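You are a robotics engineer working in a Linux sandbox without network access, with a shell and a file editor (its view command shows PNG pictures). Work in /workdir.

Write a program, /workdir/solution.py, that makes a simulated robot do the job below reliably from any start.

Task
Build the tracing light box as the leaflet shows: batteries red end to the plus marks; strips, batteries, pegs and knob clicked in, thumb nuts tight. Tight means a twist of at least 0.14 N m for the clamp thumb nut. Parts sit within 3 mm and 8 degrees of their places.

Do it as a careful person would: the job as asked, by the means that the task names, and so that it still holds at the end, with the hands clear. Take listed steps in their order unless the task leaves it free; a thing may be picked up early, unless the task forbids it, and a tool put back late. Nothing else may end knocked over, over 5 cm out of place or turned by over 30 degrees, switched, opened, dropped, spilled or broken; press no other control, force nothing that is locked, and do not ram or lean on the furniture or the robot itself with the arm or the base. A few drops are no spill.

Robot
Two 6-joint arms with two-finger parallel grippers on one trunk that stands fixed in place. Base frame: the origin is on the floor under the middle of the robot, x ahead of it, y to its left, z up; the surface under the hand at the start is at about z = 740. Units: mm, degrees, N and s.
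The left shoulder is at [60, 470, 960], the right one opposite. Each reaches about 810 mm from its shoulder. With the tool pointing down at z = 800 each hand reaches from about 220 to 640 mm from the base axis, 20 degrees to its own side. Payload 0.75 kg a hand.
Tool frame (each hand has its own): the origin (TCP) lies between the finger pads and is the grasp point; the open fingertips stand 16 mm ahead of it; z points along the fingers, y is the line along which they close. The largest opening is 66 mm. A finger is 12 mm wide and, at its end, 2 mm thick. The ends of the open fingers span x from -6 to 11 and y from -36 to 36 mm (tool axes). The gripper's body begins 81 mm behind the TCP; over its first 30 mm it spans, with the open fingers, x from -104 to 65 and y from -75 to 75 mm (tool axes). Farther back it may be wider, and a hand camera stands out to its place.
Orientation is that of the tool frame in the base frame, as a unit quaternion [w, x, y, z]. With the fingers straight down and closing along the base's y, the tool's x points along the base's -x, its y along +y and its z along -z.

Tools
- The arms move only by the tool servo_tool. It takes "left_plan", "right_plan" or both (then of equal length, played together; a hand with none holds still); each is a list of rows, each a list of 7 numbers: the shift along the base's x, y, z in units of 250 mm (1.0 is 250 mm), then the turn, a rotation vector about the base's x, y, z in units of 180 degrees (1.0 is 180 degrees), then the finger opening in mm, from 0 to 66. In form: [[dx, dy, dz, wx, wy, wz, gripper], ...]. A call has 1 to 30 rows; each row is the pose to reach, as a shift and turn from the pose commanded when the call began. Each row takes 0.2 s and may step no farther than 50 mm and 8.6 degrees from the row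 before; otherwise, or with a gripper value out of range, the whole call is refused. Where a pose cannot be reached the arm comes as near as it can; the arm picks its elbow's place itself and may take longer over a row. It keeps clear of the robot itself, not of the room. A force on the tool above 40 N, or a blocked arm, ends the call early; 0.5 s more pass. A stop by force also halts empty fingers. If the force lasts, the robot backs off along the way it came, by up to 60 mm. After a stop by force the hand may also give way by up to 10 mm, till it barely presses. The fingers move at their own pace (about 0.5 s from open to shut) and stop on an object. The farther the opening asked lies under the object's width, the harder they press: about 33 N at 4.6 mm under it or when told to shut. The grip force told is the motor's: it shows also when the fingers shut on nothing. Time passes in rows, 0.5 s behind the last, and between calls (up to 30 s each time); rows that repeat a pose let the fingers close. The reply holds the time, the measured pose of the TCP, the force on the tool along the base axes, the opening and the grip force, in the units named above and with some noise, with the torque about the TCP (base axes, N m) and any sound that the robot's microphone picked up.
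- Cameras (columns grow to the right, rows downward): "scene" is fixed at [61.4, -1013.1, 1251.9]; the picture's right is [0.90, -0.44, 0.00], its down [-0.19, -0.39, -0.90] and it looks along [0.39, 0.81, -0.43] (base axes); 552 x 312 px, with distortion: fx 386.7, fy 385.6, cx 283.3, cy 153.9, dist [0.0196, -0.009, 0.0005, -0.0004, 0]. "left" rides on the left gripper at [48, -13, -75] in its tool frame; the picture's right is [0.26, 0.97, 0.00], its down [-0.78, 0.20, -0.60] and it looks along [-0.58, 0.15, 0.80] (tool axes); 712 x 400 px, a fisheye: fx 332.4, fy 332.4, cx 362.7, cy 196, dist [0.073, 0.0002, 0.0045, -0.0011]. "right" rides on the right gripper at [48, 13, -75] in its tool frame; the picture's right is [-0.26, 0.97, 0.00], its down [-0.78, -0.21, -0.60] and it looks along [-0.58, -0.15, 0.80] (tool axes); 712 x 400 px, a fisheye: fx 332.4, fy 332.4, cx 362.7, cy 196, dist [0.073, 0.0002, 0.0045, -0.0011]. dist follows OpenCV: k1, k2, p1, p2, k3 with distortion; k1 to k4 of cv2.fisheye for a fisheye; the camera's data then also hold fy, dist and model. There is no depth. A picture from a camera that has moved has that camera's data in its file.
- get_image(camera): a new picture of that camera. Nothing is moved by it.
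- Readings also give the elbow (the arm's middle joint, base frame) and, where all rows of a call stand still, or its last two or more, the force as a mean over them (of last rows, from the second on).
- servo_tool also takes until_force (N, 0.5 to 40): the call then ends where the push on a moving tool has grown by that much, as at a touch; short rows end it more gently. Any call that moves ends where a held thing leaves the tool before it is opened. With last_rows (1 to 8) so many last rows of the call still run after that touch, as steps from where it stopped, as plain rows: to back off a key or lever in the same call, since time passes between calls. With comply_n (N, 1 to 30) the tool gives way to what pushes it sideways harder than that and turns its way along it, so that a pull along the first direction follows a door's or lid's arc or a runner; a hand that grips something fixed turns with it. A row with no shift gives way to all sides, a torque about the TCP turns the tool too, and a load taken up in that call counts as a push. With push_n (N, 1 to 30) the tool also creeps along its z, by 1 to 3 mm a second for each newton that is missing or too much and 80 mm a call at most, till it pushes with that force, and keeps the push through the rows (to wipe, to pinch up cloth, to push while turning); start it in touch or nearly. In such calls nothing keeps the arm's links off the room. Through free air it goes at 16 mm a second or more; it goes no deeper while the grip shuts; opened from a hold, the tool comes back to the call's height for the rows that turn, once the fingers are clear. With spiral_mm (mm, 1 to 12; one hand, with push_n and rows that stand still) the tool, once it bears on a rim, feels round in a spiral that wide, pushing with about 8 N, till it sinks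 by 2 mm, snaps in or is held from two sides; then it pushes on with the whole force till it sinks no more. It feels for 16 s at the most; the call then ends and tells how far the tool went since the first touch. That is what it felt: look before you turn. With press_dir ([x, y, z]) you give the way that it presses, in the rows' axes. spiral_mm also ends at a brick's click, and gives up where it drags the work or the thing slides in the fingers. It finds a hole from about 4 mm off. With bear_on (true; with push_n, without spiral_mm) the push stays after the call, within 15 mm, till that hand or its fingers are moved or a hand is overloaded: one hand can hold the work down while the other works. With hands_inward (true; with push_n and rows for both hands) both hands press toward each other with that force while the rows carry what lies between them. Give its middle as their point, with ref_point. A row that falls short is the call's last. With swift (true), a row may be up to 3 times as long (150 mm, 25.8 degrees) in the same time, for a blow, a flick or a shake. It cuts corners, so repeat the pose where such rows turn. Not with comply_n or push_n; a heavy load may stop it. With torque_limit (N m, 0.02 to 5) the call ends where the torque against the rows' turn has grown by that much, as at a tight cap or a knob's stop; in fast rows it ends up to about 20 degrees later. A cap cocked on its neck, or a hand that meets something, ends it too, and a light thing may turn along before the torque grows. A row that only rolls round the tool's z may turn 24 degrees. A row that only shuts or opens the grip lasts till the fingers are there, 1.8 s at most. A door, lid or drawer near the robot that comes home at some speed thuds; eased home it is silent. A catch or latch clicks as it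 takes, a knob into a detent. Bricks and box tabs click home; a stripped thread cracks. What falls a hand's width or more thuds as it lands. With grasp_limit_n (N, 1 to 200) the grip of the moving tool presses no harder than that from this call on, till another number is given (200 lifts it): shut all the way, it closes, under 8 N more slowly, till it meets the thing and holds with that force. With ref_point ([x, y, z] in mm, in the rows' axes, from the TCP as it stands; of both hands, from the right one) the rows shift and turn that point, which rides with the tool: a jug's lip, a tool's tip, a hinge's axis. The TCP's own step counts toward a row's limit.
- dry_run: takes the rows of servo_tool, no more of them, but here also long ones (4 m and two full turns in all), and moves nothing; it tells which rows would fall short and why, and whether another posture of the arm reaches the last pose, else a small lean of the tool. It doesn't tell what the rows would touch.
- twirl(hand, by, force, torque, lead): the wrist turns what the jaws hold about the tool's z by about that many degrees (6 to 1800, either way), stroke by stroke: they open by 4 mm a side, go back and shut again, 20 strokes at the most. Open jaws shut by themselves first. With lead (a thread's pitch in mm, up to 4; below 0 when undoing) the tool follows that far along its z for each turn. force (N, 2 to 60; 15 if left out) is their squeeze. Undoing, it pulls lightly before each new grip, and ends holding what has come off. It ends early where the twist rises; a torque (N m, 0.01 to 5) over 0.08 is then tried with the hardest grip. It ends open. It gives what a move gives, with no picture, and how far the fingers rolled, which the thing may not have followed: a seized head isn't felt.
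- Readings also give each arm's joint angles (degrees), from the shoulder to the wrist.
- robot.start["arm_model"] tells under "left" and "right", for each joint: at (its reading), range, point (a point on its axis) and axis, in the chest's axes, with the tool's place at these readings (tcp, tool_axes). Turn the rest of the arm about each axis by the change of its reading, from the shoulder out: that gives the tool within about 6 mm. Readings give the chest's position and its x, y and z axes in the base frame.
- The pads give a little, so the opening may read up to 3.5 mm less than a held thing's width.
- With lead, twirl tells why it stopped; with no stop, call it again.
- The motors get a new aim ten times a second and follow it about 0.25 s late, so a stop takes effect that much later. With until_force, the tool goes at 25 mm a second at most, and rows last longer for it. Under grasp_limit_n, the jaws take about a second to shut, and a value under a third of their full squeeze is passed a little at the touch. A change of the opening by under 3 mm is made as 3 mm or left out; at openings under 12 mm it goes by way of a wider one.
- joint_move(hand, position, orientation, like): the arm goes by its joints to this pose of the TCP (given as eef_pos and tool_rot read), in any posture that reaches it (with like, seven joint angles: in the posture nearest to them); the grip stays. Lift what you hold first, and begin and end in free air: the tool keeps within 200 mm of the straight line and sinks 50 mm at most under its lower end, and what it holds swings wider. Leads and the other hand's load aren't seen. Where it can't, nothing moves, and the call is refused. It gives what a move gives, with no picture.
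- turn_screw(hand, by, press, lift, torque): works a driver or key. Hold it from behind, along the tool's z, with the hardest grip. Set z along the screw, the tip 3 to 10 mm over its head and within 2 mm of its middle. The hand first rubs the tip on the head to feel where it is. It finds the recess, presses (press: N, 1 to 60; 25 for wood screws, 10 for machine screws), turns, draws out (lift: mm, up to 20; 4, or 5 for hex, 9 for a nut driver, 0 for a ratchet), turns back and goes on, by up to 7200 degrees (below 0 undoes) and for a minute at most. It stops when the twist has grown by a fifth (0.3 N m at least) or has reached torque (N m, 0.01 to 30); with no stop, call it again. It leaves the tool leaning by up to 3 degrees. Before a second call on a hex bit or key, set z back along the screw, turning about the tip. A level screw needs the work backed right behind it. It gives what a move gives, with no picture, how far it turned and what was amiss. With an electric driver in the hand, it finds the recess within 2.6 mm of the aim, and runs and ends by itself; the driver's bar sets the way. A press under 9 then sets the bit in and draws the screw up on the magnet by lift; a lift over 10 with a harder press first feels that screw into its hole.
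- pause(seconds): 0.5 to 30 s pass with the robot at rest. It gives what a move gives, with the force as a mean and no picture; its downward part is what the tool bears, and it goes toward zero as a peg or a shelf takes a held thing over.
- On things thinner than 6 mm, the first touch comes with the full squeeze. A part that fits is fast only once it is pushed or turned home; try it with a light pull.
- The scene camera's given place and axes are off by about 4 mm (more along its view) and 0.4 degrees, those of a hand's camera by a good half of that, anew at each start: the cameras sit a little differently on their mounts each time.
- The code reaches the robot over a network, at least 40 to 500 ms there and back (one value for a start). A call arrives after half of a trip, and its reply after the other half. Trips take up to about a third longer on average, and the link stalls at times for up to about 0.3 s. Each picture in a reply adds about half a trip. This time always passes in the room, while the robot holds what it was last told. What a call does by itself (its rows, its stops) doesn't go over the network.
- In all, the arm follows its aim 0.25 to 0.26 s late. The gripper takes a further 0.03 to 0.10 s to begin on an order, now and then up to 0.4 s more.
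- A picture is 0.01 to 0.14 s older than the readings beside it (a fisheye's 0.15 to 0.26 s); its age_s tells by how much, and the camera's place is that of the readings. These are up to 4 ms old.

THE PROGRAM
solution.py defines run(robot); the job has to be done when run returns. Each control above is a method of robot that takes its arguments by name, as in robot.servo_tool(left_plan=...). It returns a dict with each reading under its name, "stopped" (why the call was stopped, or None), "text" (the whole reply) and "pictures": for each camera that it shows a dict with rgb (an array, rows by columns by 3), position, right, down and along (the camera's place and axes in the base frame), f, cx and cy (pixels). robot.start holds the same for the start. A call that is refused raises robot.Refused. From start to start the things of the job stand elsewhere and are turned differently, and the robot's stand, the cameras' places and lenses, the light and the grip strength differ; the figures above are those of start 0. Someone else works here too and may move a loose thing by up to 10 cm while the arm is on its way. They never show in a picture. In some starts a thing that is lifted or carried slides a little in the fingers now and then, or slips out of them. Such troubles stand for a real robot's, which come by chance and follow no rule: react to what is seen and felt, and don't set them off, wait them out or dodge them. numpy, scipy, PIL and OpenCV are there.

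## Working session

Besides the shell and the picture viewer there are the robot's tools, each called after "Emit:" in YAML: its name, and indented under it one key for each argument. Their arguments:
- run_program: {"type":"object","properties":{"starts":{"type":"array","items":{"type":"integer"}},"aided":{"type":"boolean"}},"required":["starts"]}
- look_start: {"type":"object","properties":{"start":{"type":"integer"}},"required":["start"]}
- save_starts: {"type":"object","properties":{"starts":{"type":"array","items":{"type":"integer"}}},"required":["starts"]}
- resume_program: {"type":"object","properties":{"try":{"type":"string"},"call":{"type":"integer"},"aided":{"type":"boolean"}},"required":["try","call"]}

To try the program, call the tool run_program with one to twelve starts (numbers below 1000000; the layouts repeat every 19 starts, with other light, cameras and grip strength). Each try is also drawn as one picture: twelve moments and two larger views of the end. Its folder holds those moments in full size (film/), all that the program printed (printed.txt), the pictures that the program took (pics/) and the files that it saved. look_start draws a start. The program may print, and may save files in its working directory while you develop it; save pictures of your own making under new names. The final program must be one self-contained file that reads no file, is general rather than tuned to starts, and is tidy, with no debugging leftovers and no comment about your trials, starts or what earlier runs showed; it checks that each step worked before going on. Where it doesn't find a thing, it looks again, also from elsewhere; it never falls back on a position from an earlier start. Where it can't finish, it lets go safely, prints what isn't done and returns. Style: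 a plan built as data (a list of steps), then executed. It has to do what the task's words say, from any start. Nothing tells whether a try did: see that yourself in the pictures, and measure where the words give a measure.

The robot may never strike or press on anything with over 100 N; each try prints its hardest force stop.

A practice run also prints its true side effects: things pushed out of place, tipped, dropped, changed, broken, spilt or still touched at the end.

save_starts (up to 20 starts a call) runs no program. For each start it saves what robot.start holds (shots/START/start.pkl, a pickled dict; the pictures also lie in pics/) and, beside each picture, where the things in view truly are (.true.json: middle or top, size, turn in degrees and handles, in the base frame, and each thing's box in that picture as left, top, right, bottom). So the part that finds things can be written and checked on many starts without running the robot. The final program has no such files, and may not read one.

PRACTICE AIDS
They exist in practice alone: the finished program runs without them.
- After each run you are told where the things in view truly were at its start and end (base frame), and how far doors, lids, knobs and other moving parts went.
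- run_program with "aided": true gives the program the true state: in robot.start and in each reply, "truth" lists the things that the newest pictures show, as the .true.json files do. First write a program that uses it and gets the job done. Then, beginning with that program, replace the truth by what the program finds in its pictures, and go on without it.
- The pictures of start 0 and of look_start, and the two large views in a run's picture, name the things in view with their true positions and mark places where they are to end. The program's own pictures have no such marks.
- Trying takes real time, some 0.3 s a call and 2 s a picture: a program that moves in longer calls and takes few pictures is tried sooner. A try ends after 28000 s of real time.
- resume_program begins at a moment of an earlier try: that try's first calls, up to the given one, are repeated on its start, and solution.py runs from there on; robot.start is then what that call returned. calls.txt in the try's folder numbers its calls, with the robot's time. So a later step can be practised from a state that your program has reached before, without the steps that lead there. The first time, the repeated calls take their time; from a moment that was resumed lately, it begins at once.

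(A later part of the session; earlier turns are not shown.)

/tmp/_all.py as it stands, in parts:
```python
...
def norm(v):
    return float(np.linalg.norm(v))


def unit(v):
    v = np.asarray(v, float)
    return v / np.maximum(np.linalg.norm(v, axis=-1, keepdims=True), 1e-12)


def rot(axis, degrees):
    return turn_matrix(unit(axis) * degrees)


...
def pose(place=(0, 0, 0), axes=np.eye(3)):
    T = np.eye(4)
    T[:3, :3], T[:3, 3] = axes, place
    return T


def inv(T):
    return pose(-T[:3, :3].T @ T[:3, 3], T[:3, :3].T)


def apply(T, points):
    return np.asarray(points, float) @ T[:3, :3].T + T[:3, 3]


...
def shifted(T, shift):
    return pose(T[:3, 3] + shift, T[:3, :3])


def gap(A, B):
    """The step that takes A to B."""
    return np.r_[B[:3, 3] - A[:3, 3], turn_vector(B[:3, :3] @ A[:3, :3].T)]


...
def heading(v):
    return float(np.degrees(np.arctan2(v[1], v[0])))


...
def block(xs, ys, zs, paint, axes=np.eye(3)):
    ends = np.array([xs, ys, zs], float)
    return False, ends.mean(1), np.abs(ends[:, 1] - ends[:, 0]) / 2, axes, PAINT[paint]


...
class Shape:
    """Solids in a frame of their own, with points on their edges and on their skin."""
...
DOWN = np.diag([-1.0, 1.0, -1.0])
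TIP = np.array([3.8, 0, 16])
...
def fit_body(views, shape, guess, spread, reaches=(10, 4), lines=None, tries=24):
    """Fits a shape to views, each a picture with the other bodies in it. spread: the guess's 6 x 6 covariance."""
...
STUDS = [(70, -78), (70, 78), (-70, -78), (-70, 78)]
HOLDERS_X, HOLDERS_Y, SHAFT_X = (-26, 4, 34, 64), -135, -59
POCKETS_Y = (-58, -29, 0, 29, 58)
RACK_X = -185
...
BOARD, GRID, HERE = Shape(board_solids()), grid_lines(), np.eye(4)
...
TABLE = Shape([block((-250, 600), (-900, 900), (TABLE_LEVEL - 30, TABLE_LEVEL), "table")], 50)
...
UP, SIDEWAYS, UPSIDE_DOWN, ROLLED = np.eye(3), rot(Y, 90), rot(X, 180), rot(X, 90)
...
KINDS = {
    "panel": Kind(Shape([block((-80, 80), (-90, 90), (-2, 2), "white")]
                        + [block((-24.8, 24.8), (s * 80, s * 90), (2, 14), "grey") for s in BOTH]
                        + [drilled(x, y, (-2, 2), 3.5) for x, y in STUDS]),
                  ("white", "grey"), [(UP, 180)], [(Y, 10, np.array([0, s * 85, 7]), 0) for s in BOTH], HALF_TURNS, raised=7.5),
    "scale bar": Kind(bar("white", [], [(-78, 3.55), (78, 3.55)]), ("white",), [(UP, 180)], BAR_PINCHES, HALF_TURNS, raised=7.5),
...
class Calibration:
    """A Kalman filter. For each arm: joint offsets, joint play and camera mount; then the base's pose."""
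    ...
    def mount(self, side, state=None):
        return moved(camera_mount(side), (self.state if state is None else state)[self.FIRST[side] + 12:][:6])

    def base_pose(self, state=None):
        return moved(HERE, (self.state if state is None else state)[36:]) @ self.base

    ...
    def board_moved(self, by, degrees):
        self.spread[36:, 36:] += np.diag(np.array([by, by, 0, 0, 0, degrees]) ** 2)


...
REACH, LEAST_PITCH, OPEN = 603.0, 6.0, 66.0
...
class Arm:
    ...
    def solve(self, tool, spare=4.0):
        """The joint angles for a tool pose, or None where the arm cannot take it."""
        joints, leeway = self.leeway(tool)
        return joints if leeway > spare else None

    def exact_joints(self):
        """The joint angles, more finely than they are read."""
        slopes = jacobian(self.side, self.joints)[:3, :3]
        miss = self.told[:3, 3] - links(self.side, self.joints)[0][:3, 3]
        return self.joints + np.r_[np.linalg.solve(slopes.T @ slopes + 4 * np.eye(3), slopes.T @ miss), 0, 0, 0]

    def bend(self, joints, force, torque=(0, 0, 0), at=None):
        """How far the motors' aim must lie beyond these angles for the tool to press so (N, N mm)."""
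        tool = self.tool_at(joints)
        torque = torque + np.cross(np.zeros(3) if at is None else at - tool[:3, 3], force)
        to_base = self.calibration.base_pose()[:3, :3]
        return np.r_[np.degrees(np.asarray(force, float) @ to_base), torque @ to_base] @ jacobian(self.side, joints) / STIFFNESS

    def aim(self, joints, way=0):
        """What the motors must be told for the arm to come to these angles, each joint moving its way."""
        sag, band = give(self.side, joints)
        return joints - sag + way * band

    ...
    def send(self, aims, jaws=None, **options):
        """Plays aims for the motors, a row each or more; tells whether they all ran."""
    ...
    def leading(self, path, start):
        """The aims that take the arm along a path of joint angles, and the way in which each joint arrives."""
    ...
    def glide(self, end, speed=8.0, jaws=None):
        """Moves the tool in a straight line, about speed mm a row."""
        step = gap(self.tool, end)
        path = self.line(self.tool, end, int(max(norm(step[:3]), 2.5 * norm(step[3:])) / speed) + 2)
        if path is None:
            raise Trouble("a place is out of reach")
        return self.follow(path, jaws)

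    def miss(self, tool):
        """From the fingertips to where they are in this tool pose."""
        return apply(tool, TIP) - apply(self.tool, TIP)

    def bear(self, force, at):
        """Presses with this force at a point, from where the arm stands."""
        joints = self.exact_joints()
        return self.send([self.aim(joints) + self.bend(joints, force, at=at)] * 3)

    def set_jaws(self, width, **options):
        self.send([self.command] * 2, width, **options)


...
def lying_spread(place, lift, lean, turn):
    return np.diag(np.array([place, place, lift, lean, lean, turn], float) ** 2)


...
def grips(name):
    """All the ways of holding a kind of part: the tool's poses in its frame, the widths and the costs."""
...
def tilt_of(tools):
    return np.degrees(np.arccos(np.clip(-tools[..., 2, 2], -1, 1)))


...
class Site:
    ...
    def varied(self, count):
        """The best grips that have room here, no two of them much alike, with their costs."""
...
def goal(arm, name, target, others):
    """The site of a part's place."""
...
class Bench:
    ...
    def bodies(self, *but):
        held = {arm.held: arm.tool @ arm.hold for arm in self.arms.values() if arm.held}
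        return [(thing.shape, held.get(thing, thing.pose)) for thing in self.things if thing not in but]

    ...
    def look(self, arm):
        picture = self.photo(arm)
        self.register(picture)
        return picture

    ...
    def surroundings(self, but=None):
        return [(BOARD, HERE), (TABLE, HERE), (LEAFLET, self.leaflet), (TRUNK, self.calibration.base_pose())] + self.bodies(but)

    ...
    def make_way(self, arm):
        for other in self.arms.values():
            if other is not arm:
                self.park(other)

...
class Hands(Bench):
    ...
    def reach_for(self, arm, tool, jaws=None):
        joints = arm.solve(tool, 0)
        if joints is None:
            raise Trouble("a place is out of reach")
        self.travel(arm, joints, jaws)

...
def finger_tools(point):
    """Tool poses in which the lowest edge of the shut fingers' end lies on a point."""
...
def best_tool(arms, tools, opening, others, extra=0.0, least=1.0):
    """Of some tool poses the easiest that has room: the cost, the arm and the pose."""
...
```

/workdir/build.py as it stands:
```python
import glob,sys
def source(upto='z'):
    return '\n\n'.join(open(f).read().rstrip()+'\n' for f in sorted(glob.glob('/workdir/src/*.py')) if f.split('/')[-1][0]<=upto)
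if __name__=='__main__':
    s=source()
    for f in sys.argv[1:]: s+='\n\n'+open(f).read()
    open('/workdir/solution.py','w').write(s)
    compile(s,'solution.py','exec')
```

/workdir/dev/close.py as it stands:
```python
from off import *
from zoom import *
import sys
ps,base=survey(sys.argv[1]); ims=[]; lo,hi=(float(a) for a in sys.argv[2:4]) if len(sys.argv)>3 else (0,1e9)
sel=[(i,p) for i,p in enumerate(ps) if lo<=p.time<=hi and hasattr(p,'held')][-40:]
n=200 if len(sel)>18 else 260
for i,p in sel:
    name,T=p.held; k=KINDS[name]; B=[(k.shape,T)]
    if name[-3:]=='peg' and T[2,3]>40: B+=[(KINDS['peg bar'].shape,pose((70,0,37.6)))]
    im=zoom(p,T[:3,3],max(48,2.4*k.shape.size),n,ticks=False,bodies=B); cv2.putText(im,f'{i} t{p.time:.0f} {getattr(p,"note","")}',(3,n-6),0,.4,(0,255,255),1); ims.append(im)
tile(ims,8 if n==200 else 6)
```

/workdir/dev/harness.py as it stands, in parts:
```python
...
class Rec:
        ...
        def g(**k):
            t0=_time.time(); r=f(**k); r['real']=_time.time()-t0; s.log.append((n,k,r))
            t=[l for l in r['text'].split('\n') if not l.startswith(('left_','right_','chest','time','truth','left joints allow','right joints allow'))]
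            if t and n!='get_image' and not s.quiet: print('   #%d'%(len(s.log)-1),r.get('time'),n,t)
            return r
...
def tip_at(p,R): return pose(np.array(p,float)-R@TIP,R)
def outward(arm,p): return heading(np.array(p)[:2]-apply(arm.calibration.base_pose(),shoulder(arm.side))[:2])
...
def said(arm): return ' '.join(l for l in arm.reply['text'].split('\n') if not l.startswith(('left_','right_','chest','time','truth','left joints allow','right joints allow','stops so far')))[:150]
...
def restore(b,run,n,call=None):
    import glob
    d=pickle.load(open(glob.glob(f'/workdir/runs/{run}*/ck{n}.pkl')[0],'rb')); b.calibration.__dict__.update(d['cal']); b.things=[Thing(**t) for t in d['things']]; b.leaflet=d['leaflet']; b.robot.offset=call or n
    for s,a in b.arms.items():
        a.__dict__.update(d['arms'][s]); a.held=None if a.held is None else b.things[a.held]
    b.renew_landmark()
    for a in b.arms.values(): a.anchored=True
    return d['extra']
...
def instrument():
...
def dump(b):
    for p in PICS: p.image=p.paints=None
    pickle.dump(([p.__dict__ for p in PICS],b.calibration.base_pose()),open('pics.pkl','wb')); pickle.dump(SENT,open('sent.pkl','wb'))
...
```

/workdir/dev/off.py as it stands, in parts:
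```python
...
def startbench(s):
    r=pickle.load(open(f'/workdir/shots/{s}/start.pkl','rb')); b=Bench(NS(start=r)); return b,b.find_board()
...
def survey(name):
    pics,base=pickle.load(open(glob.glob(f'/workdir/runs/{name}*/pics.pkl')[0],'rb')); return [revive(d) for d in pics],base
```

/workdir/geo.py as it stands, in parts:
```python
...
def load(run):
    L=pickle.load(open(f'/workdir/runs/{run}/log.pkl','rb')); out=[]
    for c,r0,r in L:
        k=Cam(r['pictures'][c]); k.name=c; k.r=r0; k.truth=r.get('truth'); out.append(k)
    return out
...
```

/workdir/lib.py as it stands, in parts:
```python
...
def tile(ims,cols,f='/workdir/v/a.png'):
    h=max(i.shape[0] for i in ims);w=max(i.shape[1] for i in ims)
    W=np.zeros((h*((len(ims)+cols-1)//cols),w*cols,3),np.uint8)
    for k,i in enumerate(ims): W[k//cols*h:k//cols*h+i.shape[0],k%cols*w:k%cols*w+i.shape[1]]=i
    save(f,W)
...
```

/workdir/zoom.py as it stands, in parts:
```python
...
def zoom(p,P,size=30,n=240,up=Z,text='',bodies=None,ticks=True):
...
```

View /workdir/v/a.png

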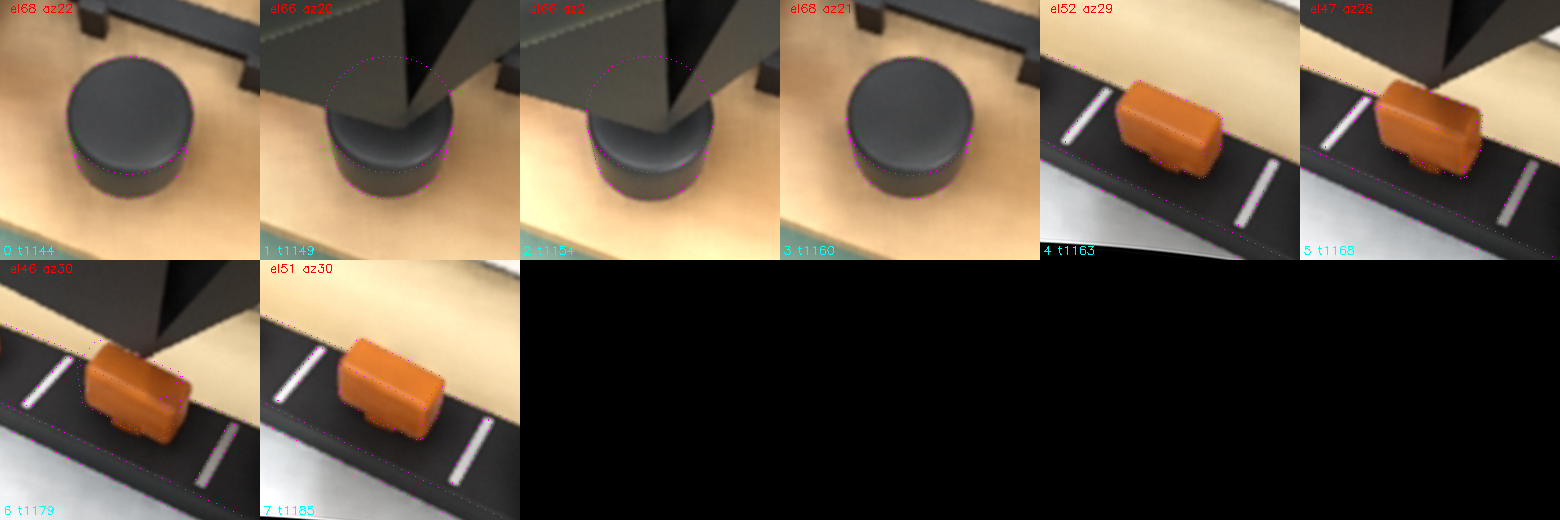

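```bash
cd /workdir; cat dev/off.py; cat zoom.py | head -40; ./py - <<'E'
from off import *
from zoom import *
import pickle
ps,base=survey('019_start0'); ims=[]
cal=pickle.load(open('runs/018_start0/ck476.pkl','rb'))['cal']; C=Calibration(); C.__dict__.update(cal)
for i in (1,2,5,6):
    p=ps[i]; tool=p.pose@inv(C.mount('right')); name,T=p.held
    tipshape=Shape([block((-1,8.6),(-2.1,2.1),(15.9,16),'black'),block((8.5,8.6),(-2.1,2.1),(10,16),'black')],.5)
    im=zoom(p,apply(tool,TIP),34,390,ticks=False,bodies=[(tipshape,tool),(KINDS[name].shape,T)]); ims.append(im); print(apply(tool,(8.6,0,16)),T[:3,3])
tile(ims,4)
E
```

```text
from lib import *
from types import SimpleNamespace as NS
def startbench(s):
    r=pickle.load(open(f'/workdir/shots/{s}/start.pkl','rb')); b=Bench(NS(start=r)); return b,b.find_board()
import glob
def survey(name):
    pics,base=pickle.load(open(glob.glob(f'/workdir/runs/{name}*/pics.pkl')[0],'rb')); return [revive(d) for d in pics],base
from lib import *
def zoom(p,P,size=30,n=240,up=Z,text='',bodies=None,ticks=True):
    P=np.array(P,float); eye=p.pose[:3,3]; d=unit(P-eye); r=unit(np.cross(d,up if abs(d@up)<.985 else X)); u=np.cross(r,d)
    g=(np.arange(n)-n/2+.5)/n*size; Q=P+g[None,:,None]*r-g[:,None,None]*u
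    uv=p.project(Q).astype(np.float32); im=cv2.remap(p.rgb,uv[...,0],uv[...,1],cv2.INTER_LANCZOS4)
    if bodies:
        sc=Scene(bodies)
        for s,T in bodies:
            so,uu,t=s.edges(apply(inv(T),eye)); W=apply(T,s.points(so,uu)); W=W[np.linalg.norm(np.cross(W-P,d),axis=1)<size]
            if not len(W): continue
            W=W[sc.cast(eye,unit(W-eye))[0]>np.linalg.norm(W-eye,axis=1)-.6]-eye; W=W*(norm(P-eye)/(W@d))[:,None]
            for a,b in zip(W@r,-W@u):
                if max(abs(a),abs(b))<size/2-.3: cv2.circle(im,(int(a/size*n+n/2),int(b/size*n+n/2)),1 if n>=300 else 0,(255,0,255),-1)
    if ticks:
        for k in range(-int(size/10),int(size/10)+1):
            x=int(n/2+k*5*n/size); cv2.line(im,(x,n-4),(x,n),(0,0,255)); cv2.line(im,(0,x),(4,x),(0,0,255))
    cv2.putText(im,f'{text} el{np.degrees(np.arcsin(-d[2])):.0f} az{heading(d):.0f}',(3,12),0,.4,(255,0,0),1)
    return im
def nearest(pics,P,k):
    P=np.array(P,float); c=[(norm(p.pose[:3,3]-P),i) for i,p in pics.items() if p.shows(p.project(P+5*np.r_[np.eye(3),-np.eye(3)])).all()]
    return [i for _,i in sorted(c)[:k]]
def ortho(ps,z=6,xs=(-300,300),ys=(-660,520),k=.8):
    G=np.dstack([*np.meshgrid(np.arange(xs[1],xs[0],-1/k),np.arange(ys[1],ys[0],-1/k),indexing='ij')]); G=np.dstack([G,level(G)+z])
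    best=np.zeros(G.shape[:2]); im=np.zeros(G.shape,np.uint8)
    for p in ps:
        px=p.project(G); r=G-p.pose[:3,3]; w=p.shows(px)*(-unit(r)[...,2])/np.linalg.norm(r,axis=2); m=w>best; best[m]=w[m]
        im[m]=p.colours(px).clip(0,255)[m]
    return im
[ -61.6  -137.68   32.95] [ -58.39 -134.45   22.66]
[ -61.87 -137.98   31.84] [ -58.39 -134.45   22.66]
[ 71.23 -39.37  58.42] [ 69.2  -39.8   49.83]
[ 71.29 -42.04  57.46] [ 69.2  -39.8   49.83]
```

View /workdir/v/a.png

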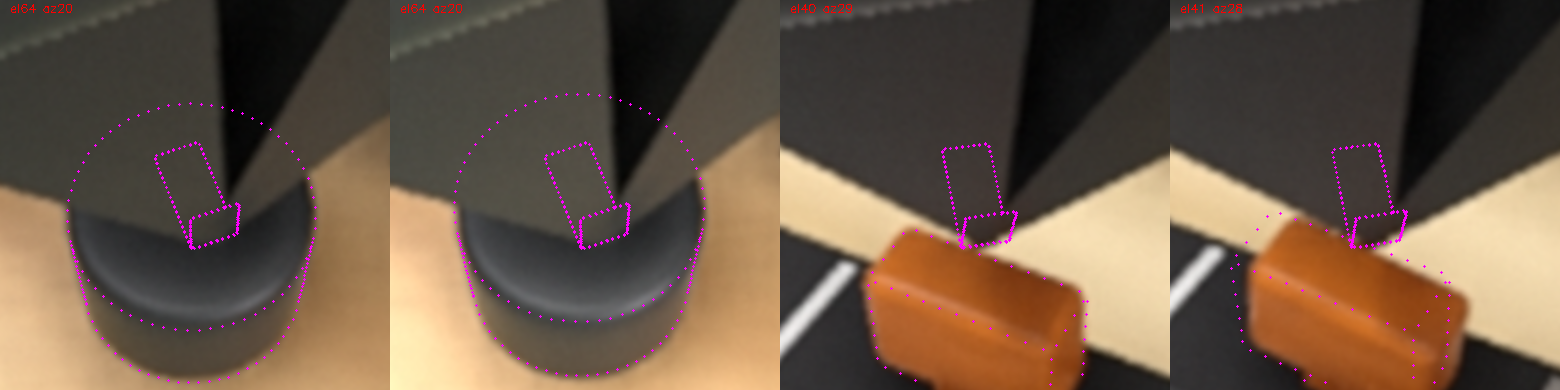

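```bash
cd /workdir; cat > dev/e12.py <<'E'
def touch(b,a,P,tilt,roll,jaws):
    R_=rot(Z,outward(a,P))@rot(Y,-tilt)@DOWN@rot(Z,roll); ends=np.array([(x,y,16) for x in (-1,8.6) for y in (-2.1-jaws/2,2.1+jaws/2)])
    tool=tip_at(P,R_); tool[2,3]-=apply(tool,ends)[:,2].min()-P[2]
    if a.solve(tool) is None: return print('no',tilt,roll)
    b.reach_for(a,shifted(tool,12*Z),jaws); a.glide(shifted(tool,-1.5*Z),4); a.bear(-5*Z,P); p=b.look(a); T=p.pose@inv(b.calibration.mount(a.side))
    print('touch',tilt,roll,jaws,'gap %.1f'%(apply(T,ends)[:,2].min()-P[2]),'zrow',T[2,:3].round(2).tolist(),'m%.2f'%p.match); a.glide(shifted(tool,12*Z),6)
def rock(a,tool,F,point,r):
    u=np.arange(1,17); rad=r*np.minimum(np.minimum(u/3,1),(16-u)/7)
    path=[a.solve(shifted(tool,np.r_[x*np.cos(k*.9),x*np.sin(k*.9),0]),-3) for k,x in zip(u,rad)]
    return a.send([aim+a.bend(path[-1],-F*Z,at=point) for aim in a.leading(path,a.exact_joints())[0]])
def tip_press(b,t,top):
    point=t.pose[:3,3]+(top+2.3)*Z
    c,a,tool=best_tool(b.arms.values(),finger_tools(point),0,b.surroundings(t)); print(t.name,a.side,'cost %.1f tilt %.0f'%(c,tilt_of(tool)),tool[:3,1])
    b.make_way(a); b.reach_for(a,shifted(tool,14*Z),OPEN); p=b.look(a)
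    def seen(p):
        f=fit_body([(p,[(BOARD,HERE)]+b.bodies(t))],t.shape,t.pose,lying_spread(1,2,7,4),(14,6,3)); p.held=(t.name,f.pose); return f'seen{gap(t.pose,f.pose)} {f.match:.2f}'
    print(seen(p))
    a.glide(shifted(tool,3*Z),5,0); a.glide(shifted(tool,-1.5*Z),3); print('  ',a.miss(tool)); n=a.clicks
    for F in (8,14,20,26,32):
        here=shifted(tool,-a.miss(tool)*Z); ok=rock(a,here,F,point,1.5); print('  F',F,a.miss(tool),a.wrench[:3].round(),said(a),seen(b.look(a)))
        if a.clicks>n or not ok: break
    a.bear(0*Z,point); a.glide(shifted(a.tool,14*Z),6); a.set_jaws(OPEN); b.calibration.board_moved(1,.2); print('after',seen(b.look(a)))
def run(robot):
    robot=Rec(robot); instrument(); b=Hands(robot); L,R=b.arms['left'],b.arms['right']; robot.quiet=True; restore(b,'018',476)
    try:
        t=next(t for t in b.things if t.name=='flat peg' and t.built_in); t.pose=pose((70,-40,48.7)); tip_press(b,t,5.9)
        for tilt,roll,jaws in [(0,0,0),(25,0,0),(48,0,0),(-20,0,0),(25,90,0),(45,90,0),(0,0,25),(0,0,60),(40,0,25)]: touch(b,R,np.array([-10,-30,33.6]),tilt,roll,jaws)
        tools=np.array([pose(np.array((RACK_X,y,4.5))-R_@TIP,R_) for y in (-66,-28,28,66) for tilt in np.arange(-40,41,5) for az in (90,-90) for R_ in [rot(Z,az)@rot(Y,-tilt)@DOWN]])
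        c,a,tool=best_tool(b.arms.values(),tools,33,b.surroundings()); print('drag',a.side,c,tool[:3,3],tilt_of(tool))
        b.make_way(a); b.reach_for(a,shifted(tool,25*Z),33); b.look(a); a.glide(tool,6); a.set_jaws(0); print(a.opening,a.miss(tool))
        B0=inv(b.calibration.base_pose()); t0=a.tool; print(B0[:3,3],heading(B0[:,0]))
        for want in ((-40,40,0),(0,0,0),(-50,-40,0),(0,0,0)):
            goal_=shifted(t0,np.array(want,float)); F=12
            for k in range(14):
                m=a.miss(goal_)*(1,1,0)
                if norm(m)<4: break
                step=unit(m)*min(norm(m),12); T=shifted(goal_,step-m); q=a.solve(T,-3); before=a.tool
                ok=a.send([a.aim(q)+a.bend(q,F*unit(m)+5*Z,at=apply(T,TIP))]*4); got=-a.miss(before)@unit(m)
                print(want,'F',round(F),'got %.1f'%got,a.miss(goal_),gap(t0,a.tool)[3:].round(),a.wrench[:3].round(),a.opening,said(a)); F=min(F+.5*(norm(step)-got-3),30)
        a.bear(0*Z,a.tool[:3,3]); a.set_jaws(33); a.glide(shifted(a.tool,30*Z),8,OPEN); b.calibration.board_moved(6,3); p=b.look(a); B1=inv(b.calibration.base_pose()); print(B1[:3,3],heading(B1[:,0]),p.match)
    finally: dump(b)
E
python build.py dev/harness.py dev/e12.py
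```

```text
(no output)
```

Emit:
resume_program:
  try: "018_start0"
  call: 476

```text
start 0: the program ran to its end; ended at 1304 s after 93 calls; force stops 0; side effects: none; picture: runs/020_start0/film.png
truly, at the start (base frame, mm): diffuser panel middle [536.0, 243.0, 762.0], turned -112.0 degrees; peg bar middle [385.0, 165.0, 761.0], turned -90.0 degrees; scale bar middle [325.0, 165.0, 761.0], turned -90.0 degrees; battery middle [655.0, -322.0, 747.0], turned -88.0 degrees; battery middle [606.0, -543.0, 747.0], turned -150.0 degrees; battery middle [448.0, -410.0, 756.0], turned 8.0 degrees; battery middle [369.0, -367.0, 756.0], turned 151.0 degrees; led strip middle [530.0, -285.0, 755.0], turned -90.0 degrees; led strip middle [337.0, -272.0, 755.0], turned -70.0 degrees; led strip middle [511.0, -399.0, 755.0], turned 155.0 degrees; led strip middle [598.0, -438.0, 755.0], turned -135.0 degrees; led strip middle [376.0, -533.0, 746.0], turned 178.0 degrees; clamp thumb nut middle [286.0, 34.0, 755.0], turned 92.0 degrees; clamp thumb nut middle [545.0, 77.0, 755.0], turned -93.0 degrees; clamp thumb nut middle [399.0, 16.0, 755.0], turned -85.0 degrees; clamp thumb nut middle [398.0, -118.0, 755.0], turned 130.0 degrees
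truly, at the end (base frame, mm): diffuser panel middle [508.0, -61.0, 787.0], turned -90.0 degrees; peg bar middle [577.0, -62.0, 786.0], turned -90.0 degrees; scale bar middle [453.0, -67.0, 792.0], turned 90.0 degrees; battery middle [655.0, -322.0, 747.0], turned -88.0 degrees; battery middle [606.0, -543.0, 747.0], turned -150.0 degrees; battery middle [450.0, -411.0, 756.0], turned 8.0 degrees; battery middle [372.0, -367.0, 756.0], turned 150.0 degrees; led strip middle [513.0, -401.0, 755.0], turned 155.0 degrees; led strip middle [600.0, -440.0, 755.0], turned -135.0 degrees; led strip middle [376.0, -533.0, 746.0], turned 178.0 degrees; clamp thumb nut middle [291.0, 34.0, 755.0], turned 92.0 degrees; clamp thumb nut middle [404.0, 15.0, 755.0], turned -85.0 degrees; clamp thumb nut middle [577.0, -140.0, 796.0], turned -141.0 degrees; flat peg middle [577.0, -102.0, 793.0], turned 89.0 degrees; round peg middle [575.0, -63.0, 799.0], turned -162.0 degrees; flat peg middle [298.0, -34.0, 753.0], turned -5.0 degrees
.  21.  -6.] 19.8 
(0, 0, 0) F 8 got 9.4 [ 17.5 -10.8  -2.8] [-0. -0.  0.] [-15.  23.  -5.] 19.8 
(0, 0, 0) F 8 got 8.2 [12.4 -3.5 -3.4] [-0. -0.  0.] [-17.  24.  -3.] 19.8 
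(0, 0, 0) F 9 got 5.2 [ 7.9 -0.  -3.6] [ 0. -0.  0.] [-17.  22.  -1.] 19.8 
(0, 0, 0) F 11 got 0.0 [ 7.9 -0.2 -3.6] [ 0. -0.  0.] [-18.  23.  -0.] 19.8 
(0, 0, 0) F 13 got 0.1 [ 7.8 -0.2 -3.6] [ 0. -0. -0.] [-22.  25.  -0.] 19.8 
(0, 0, 0) F 15 got 37.1 [-29.3  -2.4 -11. ] [-1. -4.  1.] [-0. -1. -0.] 0.0 
(0, 0, 0) F -1 got 7.8 [-21.8   2.3 -14.4] [-2. -1.  0.] [-6. 12.  2.] 0.0 
(0, 0, 0) F 0 got 6.4 [-15.2   4.3 -13.2] [-1. -1.  0.] [-3.  6.  1.] 0.0 
(0, 0, 0) F 1 got 8.0 [-6.7  5.  -7.8] [-1. -1.  0.] [ 4. -7. -2.] 0.0 
(0, 0, 0) F 2 got 2.5 [-5.2  2.8 -4.9] [-1. -0.  0.] [  6. -11.  -3.] 0.0 
(0, 0, 0) F 3 got 1.1 [-4.2  2.2 -5.4] [-1. -0.  0.] [  8. -12.  -2.] 0.0 
(0, 0, 0) F 4 got 3.2 [-0.9  1.7 -5.2] [-1.  0.  0.] [ 3. -5. -1.] 0.0 
(-50, -40, 0) F 12 got 36.3 [-23.7 -14.1 -10.6] [-3.  1. -1.] [-3. 10.  0.] 0.0 
(-50, -40, 0) F -2 got 7.2 [-20.1  -6.1 -11.9] [-1. -1.  0.] [-5. 12.  3.] 0.0 
(-50, -40, 0) F -1 got 7.7 [-14.2   1.  -12.6] [-1. -1.  0.] [-5. 11.  2.] 0.0 
(-50, -40, 0) F 0 got 8.3 [ -5.7   4.4 -12.5] [-1. -1.  0.] [-5. 14.  2.] 0.0 
(-50, -40, 0) F 0 got -0.4 [ -5.7   5.  -12.6] [-1. -1. -0.] [0. 1. 1.] 0.0 
(-50, -40, 0) F 3 got 4.8 [ -1.2   2.9 -10.1] [-1. -0.  0.] [-2.  6.  2.] 0.0 
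(0, 0, 0) F 12 got 34.3 [ 17.1  27.  -10.3] [ 0. -2.  1.] [-1.  3.  1.] 0.0 
(0, 0, 0) F -1 got 8.1 [ 9.7 22.1 -4.6] [-1. -0.  0.] [  6. -13.  -5.] 0.0 
(0, 0, 0) F 0 got 6.5 [ 6.  16.6 -2.5] [-1. -0. -0.] [  6. -14.  -5.] 0.0 
(0, 0, 0) F 1 got 6.6 [ 6.4  9.4 -2.1] [-0. -0. -0.] [-2. -1. -3.] 0.0 
(0, 0, 0) F 2 got 2.2 [ 6.2  6.9 -2.4] [-1. -0. -1.] [  4. -14.  -5.] 0.0 
(0, 0, 0) F 5 got 0.3 [ 6.1  6.5 -2.5] [-1. -0. -1.] [  2. -13.  -4.] 0.0 
(0, 0, 0) F 8 got 2.2 [ 6.   3.7 -2.9] [ 0. -0. -1.] [-2. -8. -3.] 0.0 
(0, 0, 0) F 10 got 0.7 [ 5.8  2.8 -2.7] [ 0. -0. -1.] [-6. -4. -3.] 0.0 
(0, 0, 0) F 12 got 0.0 [ 5.7  2.8 -2.8] [ 0. -0. -1.] [-7. -2. -3.] 0.0 
(0, 0, 0) F 14 got 0.1 [ 5.6  2.7 -2.8] [ 0. -0. -1.] [-8. -1. -2.] 0.0 
(0, 0, 0) F 15 got 0.1 [ 5.5  2.6 -2.7] [ 1. -1. -1.] [-7. -6. -2.] 0.0 
(0, 0, 0) F 17 got 0.0 [ 5.5  2.6 -2.8] [ 1. -1. -1.] [-7. -5. -1.] 0.0 
(0, 0, 0) F 18 got 0.1 [ 5.5  2.5 -2.7] [ 1. -1. -2.] [-11.  -2.  -1.] 0.0 
(0, 0, 0) F 20 got 0.1 [ 5.5  2.4 -2.8] [ 1. -1. -2.] [-13.   2.  -2.] 0.0 
[507.7 -54.4 748. ] 0.31927349267095784 0.6265996146233727
```

```bash
cd /workdir; head -36 runs/020_start0/printed.txt; ./py dev/close.py 020_start0
```

```text
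flat peg right cost 0.5 tilt 24 [-0.6  0.8  0. ]
seen[-1.   0.1  1.5  0.7 -6.5  0.5] 0.67
   [-1.2 -0.6 -1.4]
  F 8 [1.5 2.6 0. ] [13.  9.  2.]  seen[-0.3 -0.6  0.8  3.  -0.5 -1.6] 0.51
  F 14 [0.  3.2 1.1] [13.  7.  8.]  seen[-0.3 -1.3  1.   3.8  1.9 -2. ] 0.55
  F 20 [1.9 3.  3. ] [14.  9. 14.] heard: snap seen[-0.9 -0.5 -1.2  1.2 -2.4 -2.5] 0.52
after seen[-0.7 -0.3 -1.5  2.2 -6.1  0.4] 0.76
touch 0 0 0 gap -0.8 zrow [0.0, 0.0, -1.0] m0.63
touch 25 0 0 gap -0.2 zrow [-0.42, 0.0, -0.91] m0.60
no 48 0
no -20 0
touch 25 90 0 gap -0.2 zrow [0.01, 0.42, -0.91] m0.78
no 45 90
touch 0 0 25 gap -0.2 zrow [-0.01, 0.0, -1.0] m0.65
touch 0 0 60 gap 0.1 zrow [-0.0, 0.0, -1.0] m0.62
no 40 0
drag left 0.03947614271034677 [-185.    62.2   20.5] 0.0
19.8 [-0.1 -1.6  0.9]
[502.7 -53.4 747.9] 0.5646626068746571
(-40, 40, 0) F 12 got 11.7 [-33.4  30.   -0.3] [ 1.  0. -0.] [ 15. -21.  -3.] 19.8 
(-40, 40, 0) F 11 got 11.6 [-26.8  20.   -0. ] [ 0.  0. -0.] [ 14. -19.  -1.] 19.8 
(-40, 40, 0) F 9 got 10.1 [-20.3  11.7  -0.1] [ 0.  0. -0.] [ 14. -18.  -1.] 19.8 
(-40, 40, 0) F 9 got 8.2 [-14.3   5.8  -0. ] [ 0. -0. -0.] [ 14. -18.  -3.] 19.8 
(-40, 40, 0) F 9 got 9.3 [-6.4  0.8 -0.1] [ 0. -0.  0.] [ 13. -16.  -1.] 19.8 
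(-40, 40, 0) F 9 got 0.0 [-6.3  0.8 -0.1] [-0. -0. -0.] [ 15. -18.  -4.] 19.8 
(-40, 40, 0) F 11 got 0.2 [-6.1  0.8 -0.1] [-0. -0.  0.] [ 15. -14.  -7.] 19.8 
(-40, 40, 0) F 12 got 0.2 [-5.9  0.7 -0.1] [-0. -0.  0.] [ 18. -20.  -6.] 19.8 
(-40, 40, 0) F 14 got 1.9 [-4.1 -0.1 -0.2] [-0. -0.  0.] [ 17. -17.  -5.] 19.8 
(-40, 40, 0) F 14 got 0.7 [-3.4 -0.5 -0.2] [-0.  0.  0.] [13. -7. -6.] 19.8 
(0, 0, 0) F 12 got 14.4 [ 29.  -28.   -2.7] [-1. -1. -0.] [-10.  16.  -7.] 19.8 
(0, 0, 0) F 9 got 10.6 [ 23.1 -18.9  -2.8] [-1. -1.  0.] [-14.  21.  -6.] 19.8 
(0, 0, 0) F 8 got 9.4 [ 17.5 -10.8  -2.8] [-0. -0.  0.] [-15.  23.  -5.] 19.8 
(0, 0, 0) F 8 got 8.2 [12.4 -3.5 -3.4] [-0. -0.  0.] [-17.  24.  -3.] 19.8 
(0, 0, 0) F 9 got 5.2 [ 7.9 -0.  -3.6] [ 0. -0.  0.] [-17.  22.  -1.] 19.8 
(0, 0, 0) F 11 got 0.0 [ 7.9 -0.2 -3.6] [ 0. -0.  0.] [-18.  23.  -0.] 19.8 
(0, 0, 0) F 13 got 0.1 [ 7.8 -0.2 -3.6] [ 0. -0. -0.] [-22.  25.  -0.] 19.8 
```

View /workdir/v/a.png

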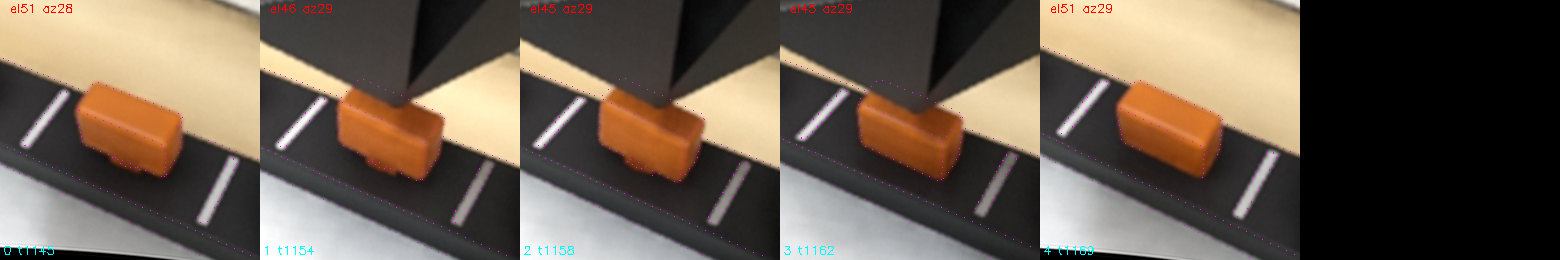

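```bash
cd /workdir; python build.py; cat lib.py | head -30; cat > dev/t_reach.py <<'E'
from off import *
import time
b,_=startbench(0); C=b.calibration; C.state[:]=0
built=[(KINDS['panel'].shape,pose((0,0,31.6))),(KINDS['scale bar'].shape,pose((-70,0,37.6)))]
bar=[(KINDS['peg bar'].shape,pose((70,0,37.6)))]; nuts=[(KINDS['nut'].shape,pose((x,y,47.7))) for x,y in STUDS]
rp=[(KINDS['round peg'].shape,pose((70,0,47.3)))]
jobs=[('peg bar',pose((70,0,37.6)),[]),('nut',pose((70,78,53)),bar),('nut',pose((70,-78,53)),bar),('round peg',pose((70,0,47.3)),bar+nuts),('flat peg',pose((70,40,47.3)),bar+nuts+rp),('flat peg',pose((70,-40,47.3)),bar+nuts+rp)]
for bx in (455,480,505,530,555):
  for by in (0,30,60,90,120):
    C.base=pose((-bx,by,-749)); out=''; t0=time.time()
    for name,T,ex in jobs:
        best=(np.inf,0)
        for a in b.arms.values():
            s=goal(a,name,T,[(BOARD,HERE),(TABLE,HERE)]+built+ex); g,c=s.varied(1)
            if len(g) and c[0]<best[0]: best=(c[0],tilt_of(s.poses[s.cost[:,g[0]].argmin()]@s.grips[g[0]]))
        out+=' %4.1f/%2.0f'%best
    print(bx,-by,out,'%.1fs'%(time.time()-t0))
E
./py dev/t_reach.py; ./py - <<'E'
from off import *
print([tuple(np.round(inv(startbench(s)[0].calibration.base_pose())[:2,3]).astype(int).tolist()) for s in range(19)])
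E
```

```text
import sys; sys.path.insert(0,'/workdir')
import build,pickle,time
open('/tmp/_all.py','w').write(build.source())
exec(compile(build.source(),'/tmp/_all.py','exec'))
np.set_printoptions(precision=2,suppress=True,linewidth=170)
def save(f,im): cv2.imwrite(f,np.ascontiguousarray(im[...,::-1]))
def tile(ims,cols,f='/workdir/v/a.png'):
    h=max(i.shape[0] for i in ims);w=max(i.shape[1] for i in ims)
    W=np.zeros((h*((len(ims)+cols-1)//cols),w*cols,3),np.uint8)
    for k,i in enumerate(ims): W[k//cols*h:k//cols*h+i.shape[0],k%cols*w:k%cols*w+i.shape[1]]=i
    save(f,W)
def wire(pic,bodies,k=2,crop=None,which=None,text=None,col=(255,0,255)):
    im=cv2.resize(pic.rgb,None,fx=k,fy=k,interpolation=cv2.INTER_CUBIC); sc=Scene(bodies); eye=pic.pose[:3,3]
    for n,(s,T) in enumerate(bodies):
        if which is not None and n not in which: continue
        so,u,t=s.edges(apply(inv(T),eye)); P=apply(T,s.points(so,u)); px=pic.project(P); ok=pic.shows(px); P=P[ok];px=px[ok]
        if not len(P): continue
        ok=sc.cast(eye,unit(P-eye))[0]>np.linalg.norm(P-eye,axis=1)-.6
        q=np.round((px[ok]+.5)*k-.5).astype(int); im[q[:,1],q[:,0]]=col
        if k>=3: im[q[:,1]+1,q[:,0]]=col; im[q[:,1],q[:,0]+1]=col
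    if crop is not None: im=im[max(0,int(crop[1]*k)):int(crop[3]*k),max(0,int(crop[0]*k)):int(crop[2]*k)].copy()
    if text: cv2.putText(im,text,(3,12),0,.45,(255,0,0),1)
    return im
def oldpic(c):
    p=Picture(dict(rgb=c.rgb,f=c.f[0],fy=c.f[1],cx=c.c[0],cy=c.c[1],dist=c.k,right=c.R0[:,0],down=c.R0[:,1],along=c.R0[:,2],position=c.t0))
    p.pose=pose(c.t+[0,10,0],c.R); p.hand=c.name; p.r=c.r
    return p
def revive(d):
    p=Picture.__new__(Picture); p.__dict__.update(d); p.paints=None; p.image=cv2.GaussianBlur(p.rgb.astype(np.float32),(0,0),0.7); return p
def plot(series,w=260,h=200,title=''):
455 0   4.3/25  0.4/15  0.4/15  2.7/30  3.2/25  3.2/25 0.5s
455 -30   3.6/20  0.6/20  0.2/10  2.1/25  4.8/35  2.1/15 0.2s
455 -60   2.8/10  1.1/25  0.1/10  1.5/15  4.2/30  1.3/15 0.2s
455 -90   2.4/ 5  1.3/30  0.0/ 5  1.0/15  2.7/25  1.0/10 0.2s
455 -120   2.2/ 5  0.7/25  0.0/ 0  0.9/10  1.7/15  0.9/ 5 0.2s
480 0   5.8/25  0.6/20  0.6/20  3.7/35  4.2/30  4.2/30 0.1s
480 -30   4.5/25  1.0/25  0.4/20  2.6/30  6.4/35  2.8/25 0.1s
480 -60   3.8/20  1.7/30  0.2/15  2.1/25  5.5/35  2.0/15 0.2s
480 -90   3.0/10  2.0/30  0.1/10  1.6/15  3.7/30  1.2/15 0.2s
480 -120   2.6/ 5  1.2/25  0.0/ 5  1.0/15  2.5/25  1.0/10 0.2s
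505 0   8.9/35  1.0/25  1.0/25  4.8/35  5.6/35  5.6/35 0.1s
505 -30   6.5/30  1.8/30  0.7/25  3.6/30  8.4/45  3.8/30 0.1s
505 -60   5.1/25  2.9/35  0.4/20  2.6/30  7.3/45  2.7/25 0.1s
505 -90   4.3/20  3.5/40  0.2/15  2.1/25  5.0/35  2.0/15 0.1s
505 -120   3.4/10  2.0/30  0.1/10  1.7/15  3.4/30  1.3/15 0.2s
530 0   inf/ 0  1.8/30  1.7/30  6.8/40  7.5/45  7.5/45 0.1s
530 -30   inf/ 0  3.2/35  1.2/25  4.7/35  inf/ 0  5.3/35 0.1s
530 -60   7.8/30  4.7/45  0.7/25  3.6/30  inf/ 0  3.7/30 0.1s
530 -90   6.2/25  5.0/45  0.5/20  2.7/30  6.8/45  2.7/25 0.1s
530 -120   5.1/25  3.2/35  0.3/15  2.2/25  4.7/35  2.1/20 0.1s
555 0   inf/ 0  3.2/35  3.2/35  8.7/50  inf/ 0  inf/ 0 0.1s
555 -30   inf/ 0  4.7/40  2.0/30  6.8/40  inf/ 0  7.1/45 0.1s
555 -60   inf/ 0  6.3/50  1.3/30  4.9/35  inf/ 0  5.2/35 0.1s
555 -90   inf/ 0  6.8/50  0.8/25  3.8/35  8.7/50  3.7/30 0.1s
555 -120   9.0/35  4.9/45  0.6/20  2.9/30  6.5/45  2.9/25 0.1s
[(500, -55), (505, -18), (553, -10), (503, 88), (554, 37), (506, -57), (506, 88), (504, 88), (556, 45), (504, 135), (509, -10), (551, 92), (508, 89), (508, 38), (561, 32), (500, 94), (555, 40), (503, 95), (505, -16)]
```

```bash
cd /workdir; cat dev/e8.py | head -44; grep -n "stopped" -r runs/0*/printed.txt | cut -c1-200 | sort -u -k3 | head -5
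```

```text
def off(a,end):
    g=gap(end,a.tool@a.hold); return '(%4.1f %4.1f %4.1f)'%(g[0],g[1],g[2])
def spiral(a,F,w=4):
    a.take(a.robot.servo_tool(**{a.side+'_plan':[[0,0,0,0,0,0,0]]*3},push_n=F,spiral_mm=w,press_dir=[0,0,-1])); s=said(a); a.anchor(); return s
def wiggle(a,tool,r=3.0):
    u=np.arange(1,25); rad=r*np.minimum(np.minimum(u/6,1),(24-u)/10)
    a.follow(np.array([a.solve(shifted(tool,np.r_[x*np.cos(k*.9),x*np.sin(k*.9),0]),-3) for k,x in zip(u,rad)]))
def feel(b,m,entry,mode,du=(0,0,0)):
    a=m.arm
    b.reach_for(a,shifted(m.end,(entry+7)*Z)@inv(a.hold)); h0=a.hold; p=b.look(a); mt=b.refit_held(a,p); tool=shifted(m.end,np.array(du))@inv(a.hold)
    out=f'{mode} fit{mt:.2f} {p.match:.2f} d{norm(gap(h0,a.hold)[:3]):.1f} {norm(gap(h0,a.hold)[3:]):.1f} '
    H=lambda:(a.tool@a.hold)[2,3]-m.end[2,3]
    a.glide(shifted(tool,(entry+2)*Z),6); a.glide(shifted(tool,(entry-3.5)*Z),3); out+=off(a,m.end)
    if mode=='s': t=a.reply['time']; s=spiral(a,4); out+=' spi'+off(a,m.end)+' %.0fs '%(a.reply['time']-t)+s
    else:
        for k in range(2): wiggle(a,shifted(tool,max(H()-4.5,-1.5)*Z)); out+='w'+off(a,m.end)
    print(out); return tool
def turned(T,c,deg): return pose(c)@pose(axes=rot(Z,deg))@pose(-c)@T
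def run(robot):
    robot=Rec(robot); instrument(); b=Hands(robot); L,R=b.arms['left'],b.arms['right']; robot.quiet=True; restore(b,'015',168)
    sb=[t for t in b.things if t.name=='scale bar'][0]; sb.pose=pose((-56,-6,43)); sb.built_in=False; b.renew_landmark()
    try:
        target=pose((70,-78,47.9)); t=min((t for t in b.things if t.name=='nut'),key=lambda t:t.pose[1,3])
        m=b.fetch(t,target); a=m.arm; print(a.side,'tilt %.0f'%tilt_of(m.end@m.grip),m.grip[:3,3],'o',a.opening,a.reply['time']); keep(b,extra=(a.side,m.grip,m.end,m.jaws))
        for k,mode in enumerate('wwsw'):
            if k: a.glide(shifted(a.tool,8*Z),5)
            tool=feel(b,m,5.9,mode)
        keep(b,extra=(a.side,m.grip,m.end,m.jaws))
        c=target[:3,3]; h=(a.tool@a.hold)[2,3]-c[2]
        ok=[d for d in range(-180,181,3) if a.solve(turned(tool,c,d),6) is not None]; lo=hi=0
        while lo-3 in ok: lo-=3
        while hi+3 in ok: hi+=3
        print('range',lo,hi); now=0
        for s in range(9):
            path=[a.solve(shifted(turned(tool,c,d),(h-2.5)*Z),0) for d in np.linspace(now,lo,int((now-lo)/7)+2)[1:]]
            aims,_=a.leading(np.array(path)); done=a.send(aims,torque_limit=0.2); h=(a.tool@a.hold)[2,3]-c[2]
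            print(s,done,off(a,m.end),'lag5 %.2f'%(a.command[5]-a.joints[5]),a.wrench.round(2),'o',a.opening,a.reply['time'],said(a))
            a.set_jaws(32); now=hi
            a.follow(np.array([a.solve(shifted(turned(tool,c,d),(h+.5)*Z),0) for d in np.linspace(lo,hi,int((hi-lo)/7)+2)[1:]]))
            if s%2==0:
                a.held=None; t.pose=shifted(m.end,h*Z); p=b.look(a); v=[(p,[(b.landmark,HERE)])]; f=fit_body(v,t.shape,t.pose,lying_spread(.5,2,2,.1),(10,4)); p.held=('nut',f.pose); print('   seen',gap(m.end,f.pose),'%.2f'%f.match); a.held=t
            a.set_jaws(0)
        a.held=None; a.set_jaws(32); a.glide(shifted(a.tool,30*Z)); keep(b)
    finally: dump(b)
```

```bash
cd /workdir; cat > dev/t_reach2.py <<'E'
from off import *
b,_=startbench(0); C=b.calibration; C.state[:]=0
bat=[(KINDS['battery'].shape,pose((x,-135,20.4),ROLLED)) for x in HOLDERS_X]; st=[(KINDS['strip'].shape,pose((0,y,16.6))) for y in POCKETS_Y]
jobs=[('battery',bat[k][1],bat[k+1:]) for k in (3,2,0)]+[('strip',st[k][1],bat+st[:k]) for k in (0,2,4)]+[('panel',pose((0,0,31.6)),[]),('scale bar',pose((-70,0,37.6)),[(KINDS['panel'].shape,pose((0,0,31.6)))]),('knob',pose((-59,-135,24)),bat)]
for bx in (465,505,555):
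  for by in (-60,-10,40,90,135):
    C.base=pose((-bx,-by,-749)); out=''
    for name,T,ex in jobs:
        best=(np.inf,0)
        for a in b.arms.values():
            s=goal(a,name,T,[(BOARD,HERE),(TABLE,HERE)]+ex); g,c=s.varied(1)
            if len(g) and c[0]<best[0]: best=(c[0],tilt_of(s.poses[s.cost[:,g[0]].argmin()]@s.grips[g[0]]))
        out+=' %4.1f/%2.0f'%best
    print(bx,by,out)
E
./py dev/t_reach2.py; cat dev/t_plan.py dev/parts0.py
```

```text
465 -60   0.3/ 5  0.2/ 0  0.2/ 5  0.7/ 0  1.4/10  3.6/25  2.0/ 0  2.0/ 5  0.0/ 0
465 -10   0.5/11  0.3/ 5  0.1/ 0  1.4/10  2.7/25  1.7/15  2.1/ 5  2.0/ 5  0.0/ 0
465 40   1.0/18  0.5/11  0.1/ 0  2.9/15  1.8/20  1.0/ 0  2.1/ 0  2.0/ 5  0.0/ 0
465 90   1.9/22  1.1/18  0.4/11  2.2/15  1.1/10  0.7/ 0  2.1/ 0  2.0/ 5  0.0/ 5
465 135   3.4/32  2.1/27  0.9/18  1.3/10  0.7/ 0  0.7/ 0  2.1/ 0  2.0/ 5  0.2/15
505 -60   0.6/11  0.4/ 5  0.2/ 0  1.3/10  2.1/20  5.4/25  2.1/ 5  2.0/ 5  0.0/ 0
505 -10   1.1/18  0.5/11  0.2/ 0  2.1/15  4.3/25  2.9/25  2.8/10  2.1/ 5  0.0/ 0
505 40   2.1/22  1.1/18  0.4/10  4.4/25  2.7/25  1.5/15  2.2/ 5  2.1/ 0  0.0/ 5
505 90   3.5/28  2.3/27  0.8/18  3.5/25  1.6/15  1.0/ 0  2.1/ 0  2.0/ 5  0.2/10
505 135   5.8/36  3.7/32  1.5/22  1.8/15  1.0/10  0.6/ 0  2.0/ 0  2.0/ 5  0.5/20
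555 -60   1.8/21  1.0/11  0.3/ 5  2.3/15  3.8/25 10.3/40  2.8/15  2.2/ 5  0.0/ 0
555 -10   2.9/25  1.7/21  0.5/11  4.0/25  7.7/35  5.0/25  3.7/20  2.7/10  0.0/ 5
555 40   4.2/33  2.9/28  1.0/18  7.4/30  5.0/25  2.8/25  3.1/20  2.3/ 5  0.2/10
555 90   6.6/38  4.5/33  1.9/22  6.2/30  2.5/25  1.5/15  2.5/ 5  2.1/ 0  0.5/20
555 135   inf/ 0  7.0/38  3.4/32  3.5/25  1.6/20  1.2/10  2.1/ 5  2.1/ 5  1.2/25
from off import *
TG={'panel':pose((0,0,31.6)),'scale bar':pose((-70,0,37.6)),'peg bar':pose((70,0,37.6)),'battery':pose((34,-135,20.4),ROLLED),'strip':pose((0,0,16.6)),'nut':pose((70,78,50)),'flat peg':pose((70,40,47.6)),'round peg':pose((70,0,47.6)),'knob':pose((-59,-135,25))}
tl=lambda m:[round(angle((T@m.grip)[:3,2],-Z)) for T in(m.start,m.end)]
for s in (2,3):
    b,_=startbench(s); th,base,Lf=pickle.load(open(f'/tmp/things{s}.pkl','rb')); b.calibration.base=base; b.calibration.state[36:]=0; b.leaflet=Lf
    b.things=[Thing(n,T,1) for n,T in th]; A=list(b.arms.values())
    for t in b.things:
        if t.name in('battery','panel','scale bar','peg bar') or t.name=='nut' and t.pose[2,2]>.9: continue
        out=f'{s} {t.name} {t.pose[:2,3].round()} t{angle(t.pose[:3,2],Z):.0f}'; others=b.surroundings(t)
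        if t.name[-3:]=='peg': others+=[(KINDS[n].shape,TG[n]) for n in('panel','scale bar','peg bar')]
        for k in range(4):
            t0=time.time(); m=direct_move(A,t,TG[t.name],others)
            if m: out+=f' | direct {m.arm.side} {m.cost:.1f} {tl(m)}'; break
            d=detour(A,t,TG[t.name],others)
            if not d: out+=' STUCK'; break
            m,t.pose=d; out+=f' | via {m.arm.side} {m.cost:.1f} {tl(m)} lean{askew(t.kind,m.end):.0f} {t.pose[:2,3]} t{angle(t.pose[:3,2],Z):.0f} {time.time()-t0:.1f}s'
        print(out); t.pose=None
from off import *
from zoom import *
d,_=pickle.load(open('/workdir/runs/008_start0/pics.pkl','rb')); ps=[revive(x) for x in d]
for p in ps: p.warmth=table_warmth(p)
ps=[p for p in ps if p.match>.3]
bodies=[(BOARD,HERE)]; H=height_map(bodies); found=[]
for n,spots in (('panel',[(31,303)]),('scale bar',[(-180,225)]),('peg bar',[(-120,225)]),('battery',[(-136,-307)]),('strip',[(25,-225)]),('nut',[(-107,-58),(-106,76),(40,137)]),('flat peg',[(-157,52),(-214,13),(-212,201)]),('round peg',[(-157,52),(-214,13),(-212,201)]),('knob',[(-218,-435)])):
    for s in spots:
        f=search(n,1,ps,bodies,H,np.r_[s,0],25)
        for w,t in f: print(n,s,round(w,2),t.pose[:3,3],angle(t.pose[:3,2],Z)); found.append((n,t.pose,w))
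pickle.dump(found,open('/tmp/f0.pkl','wb'))
```

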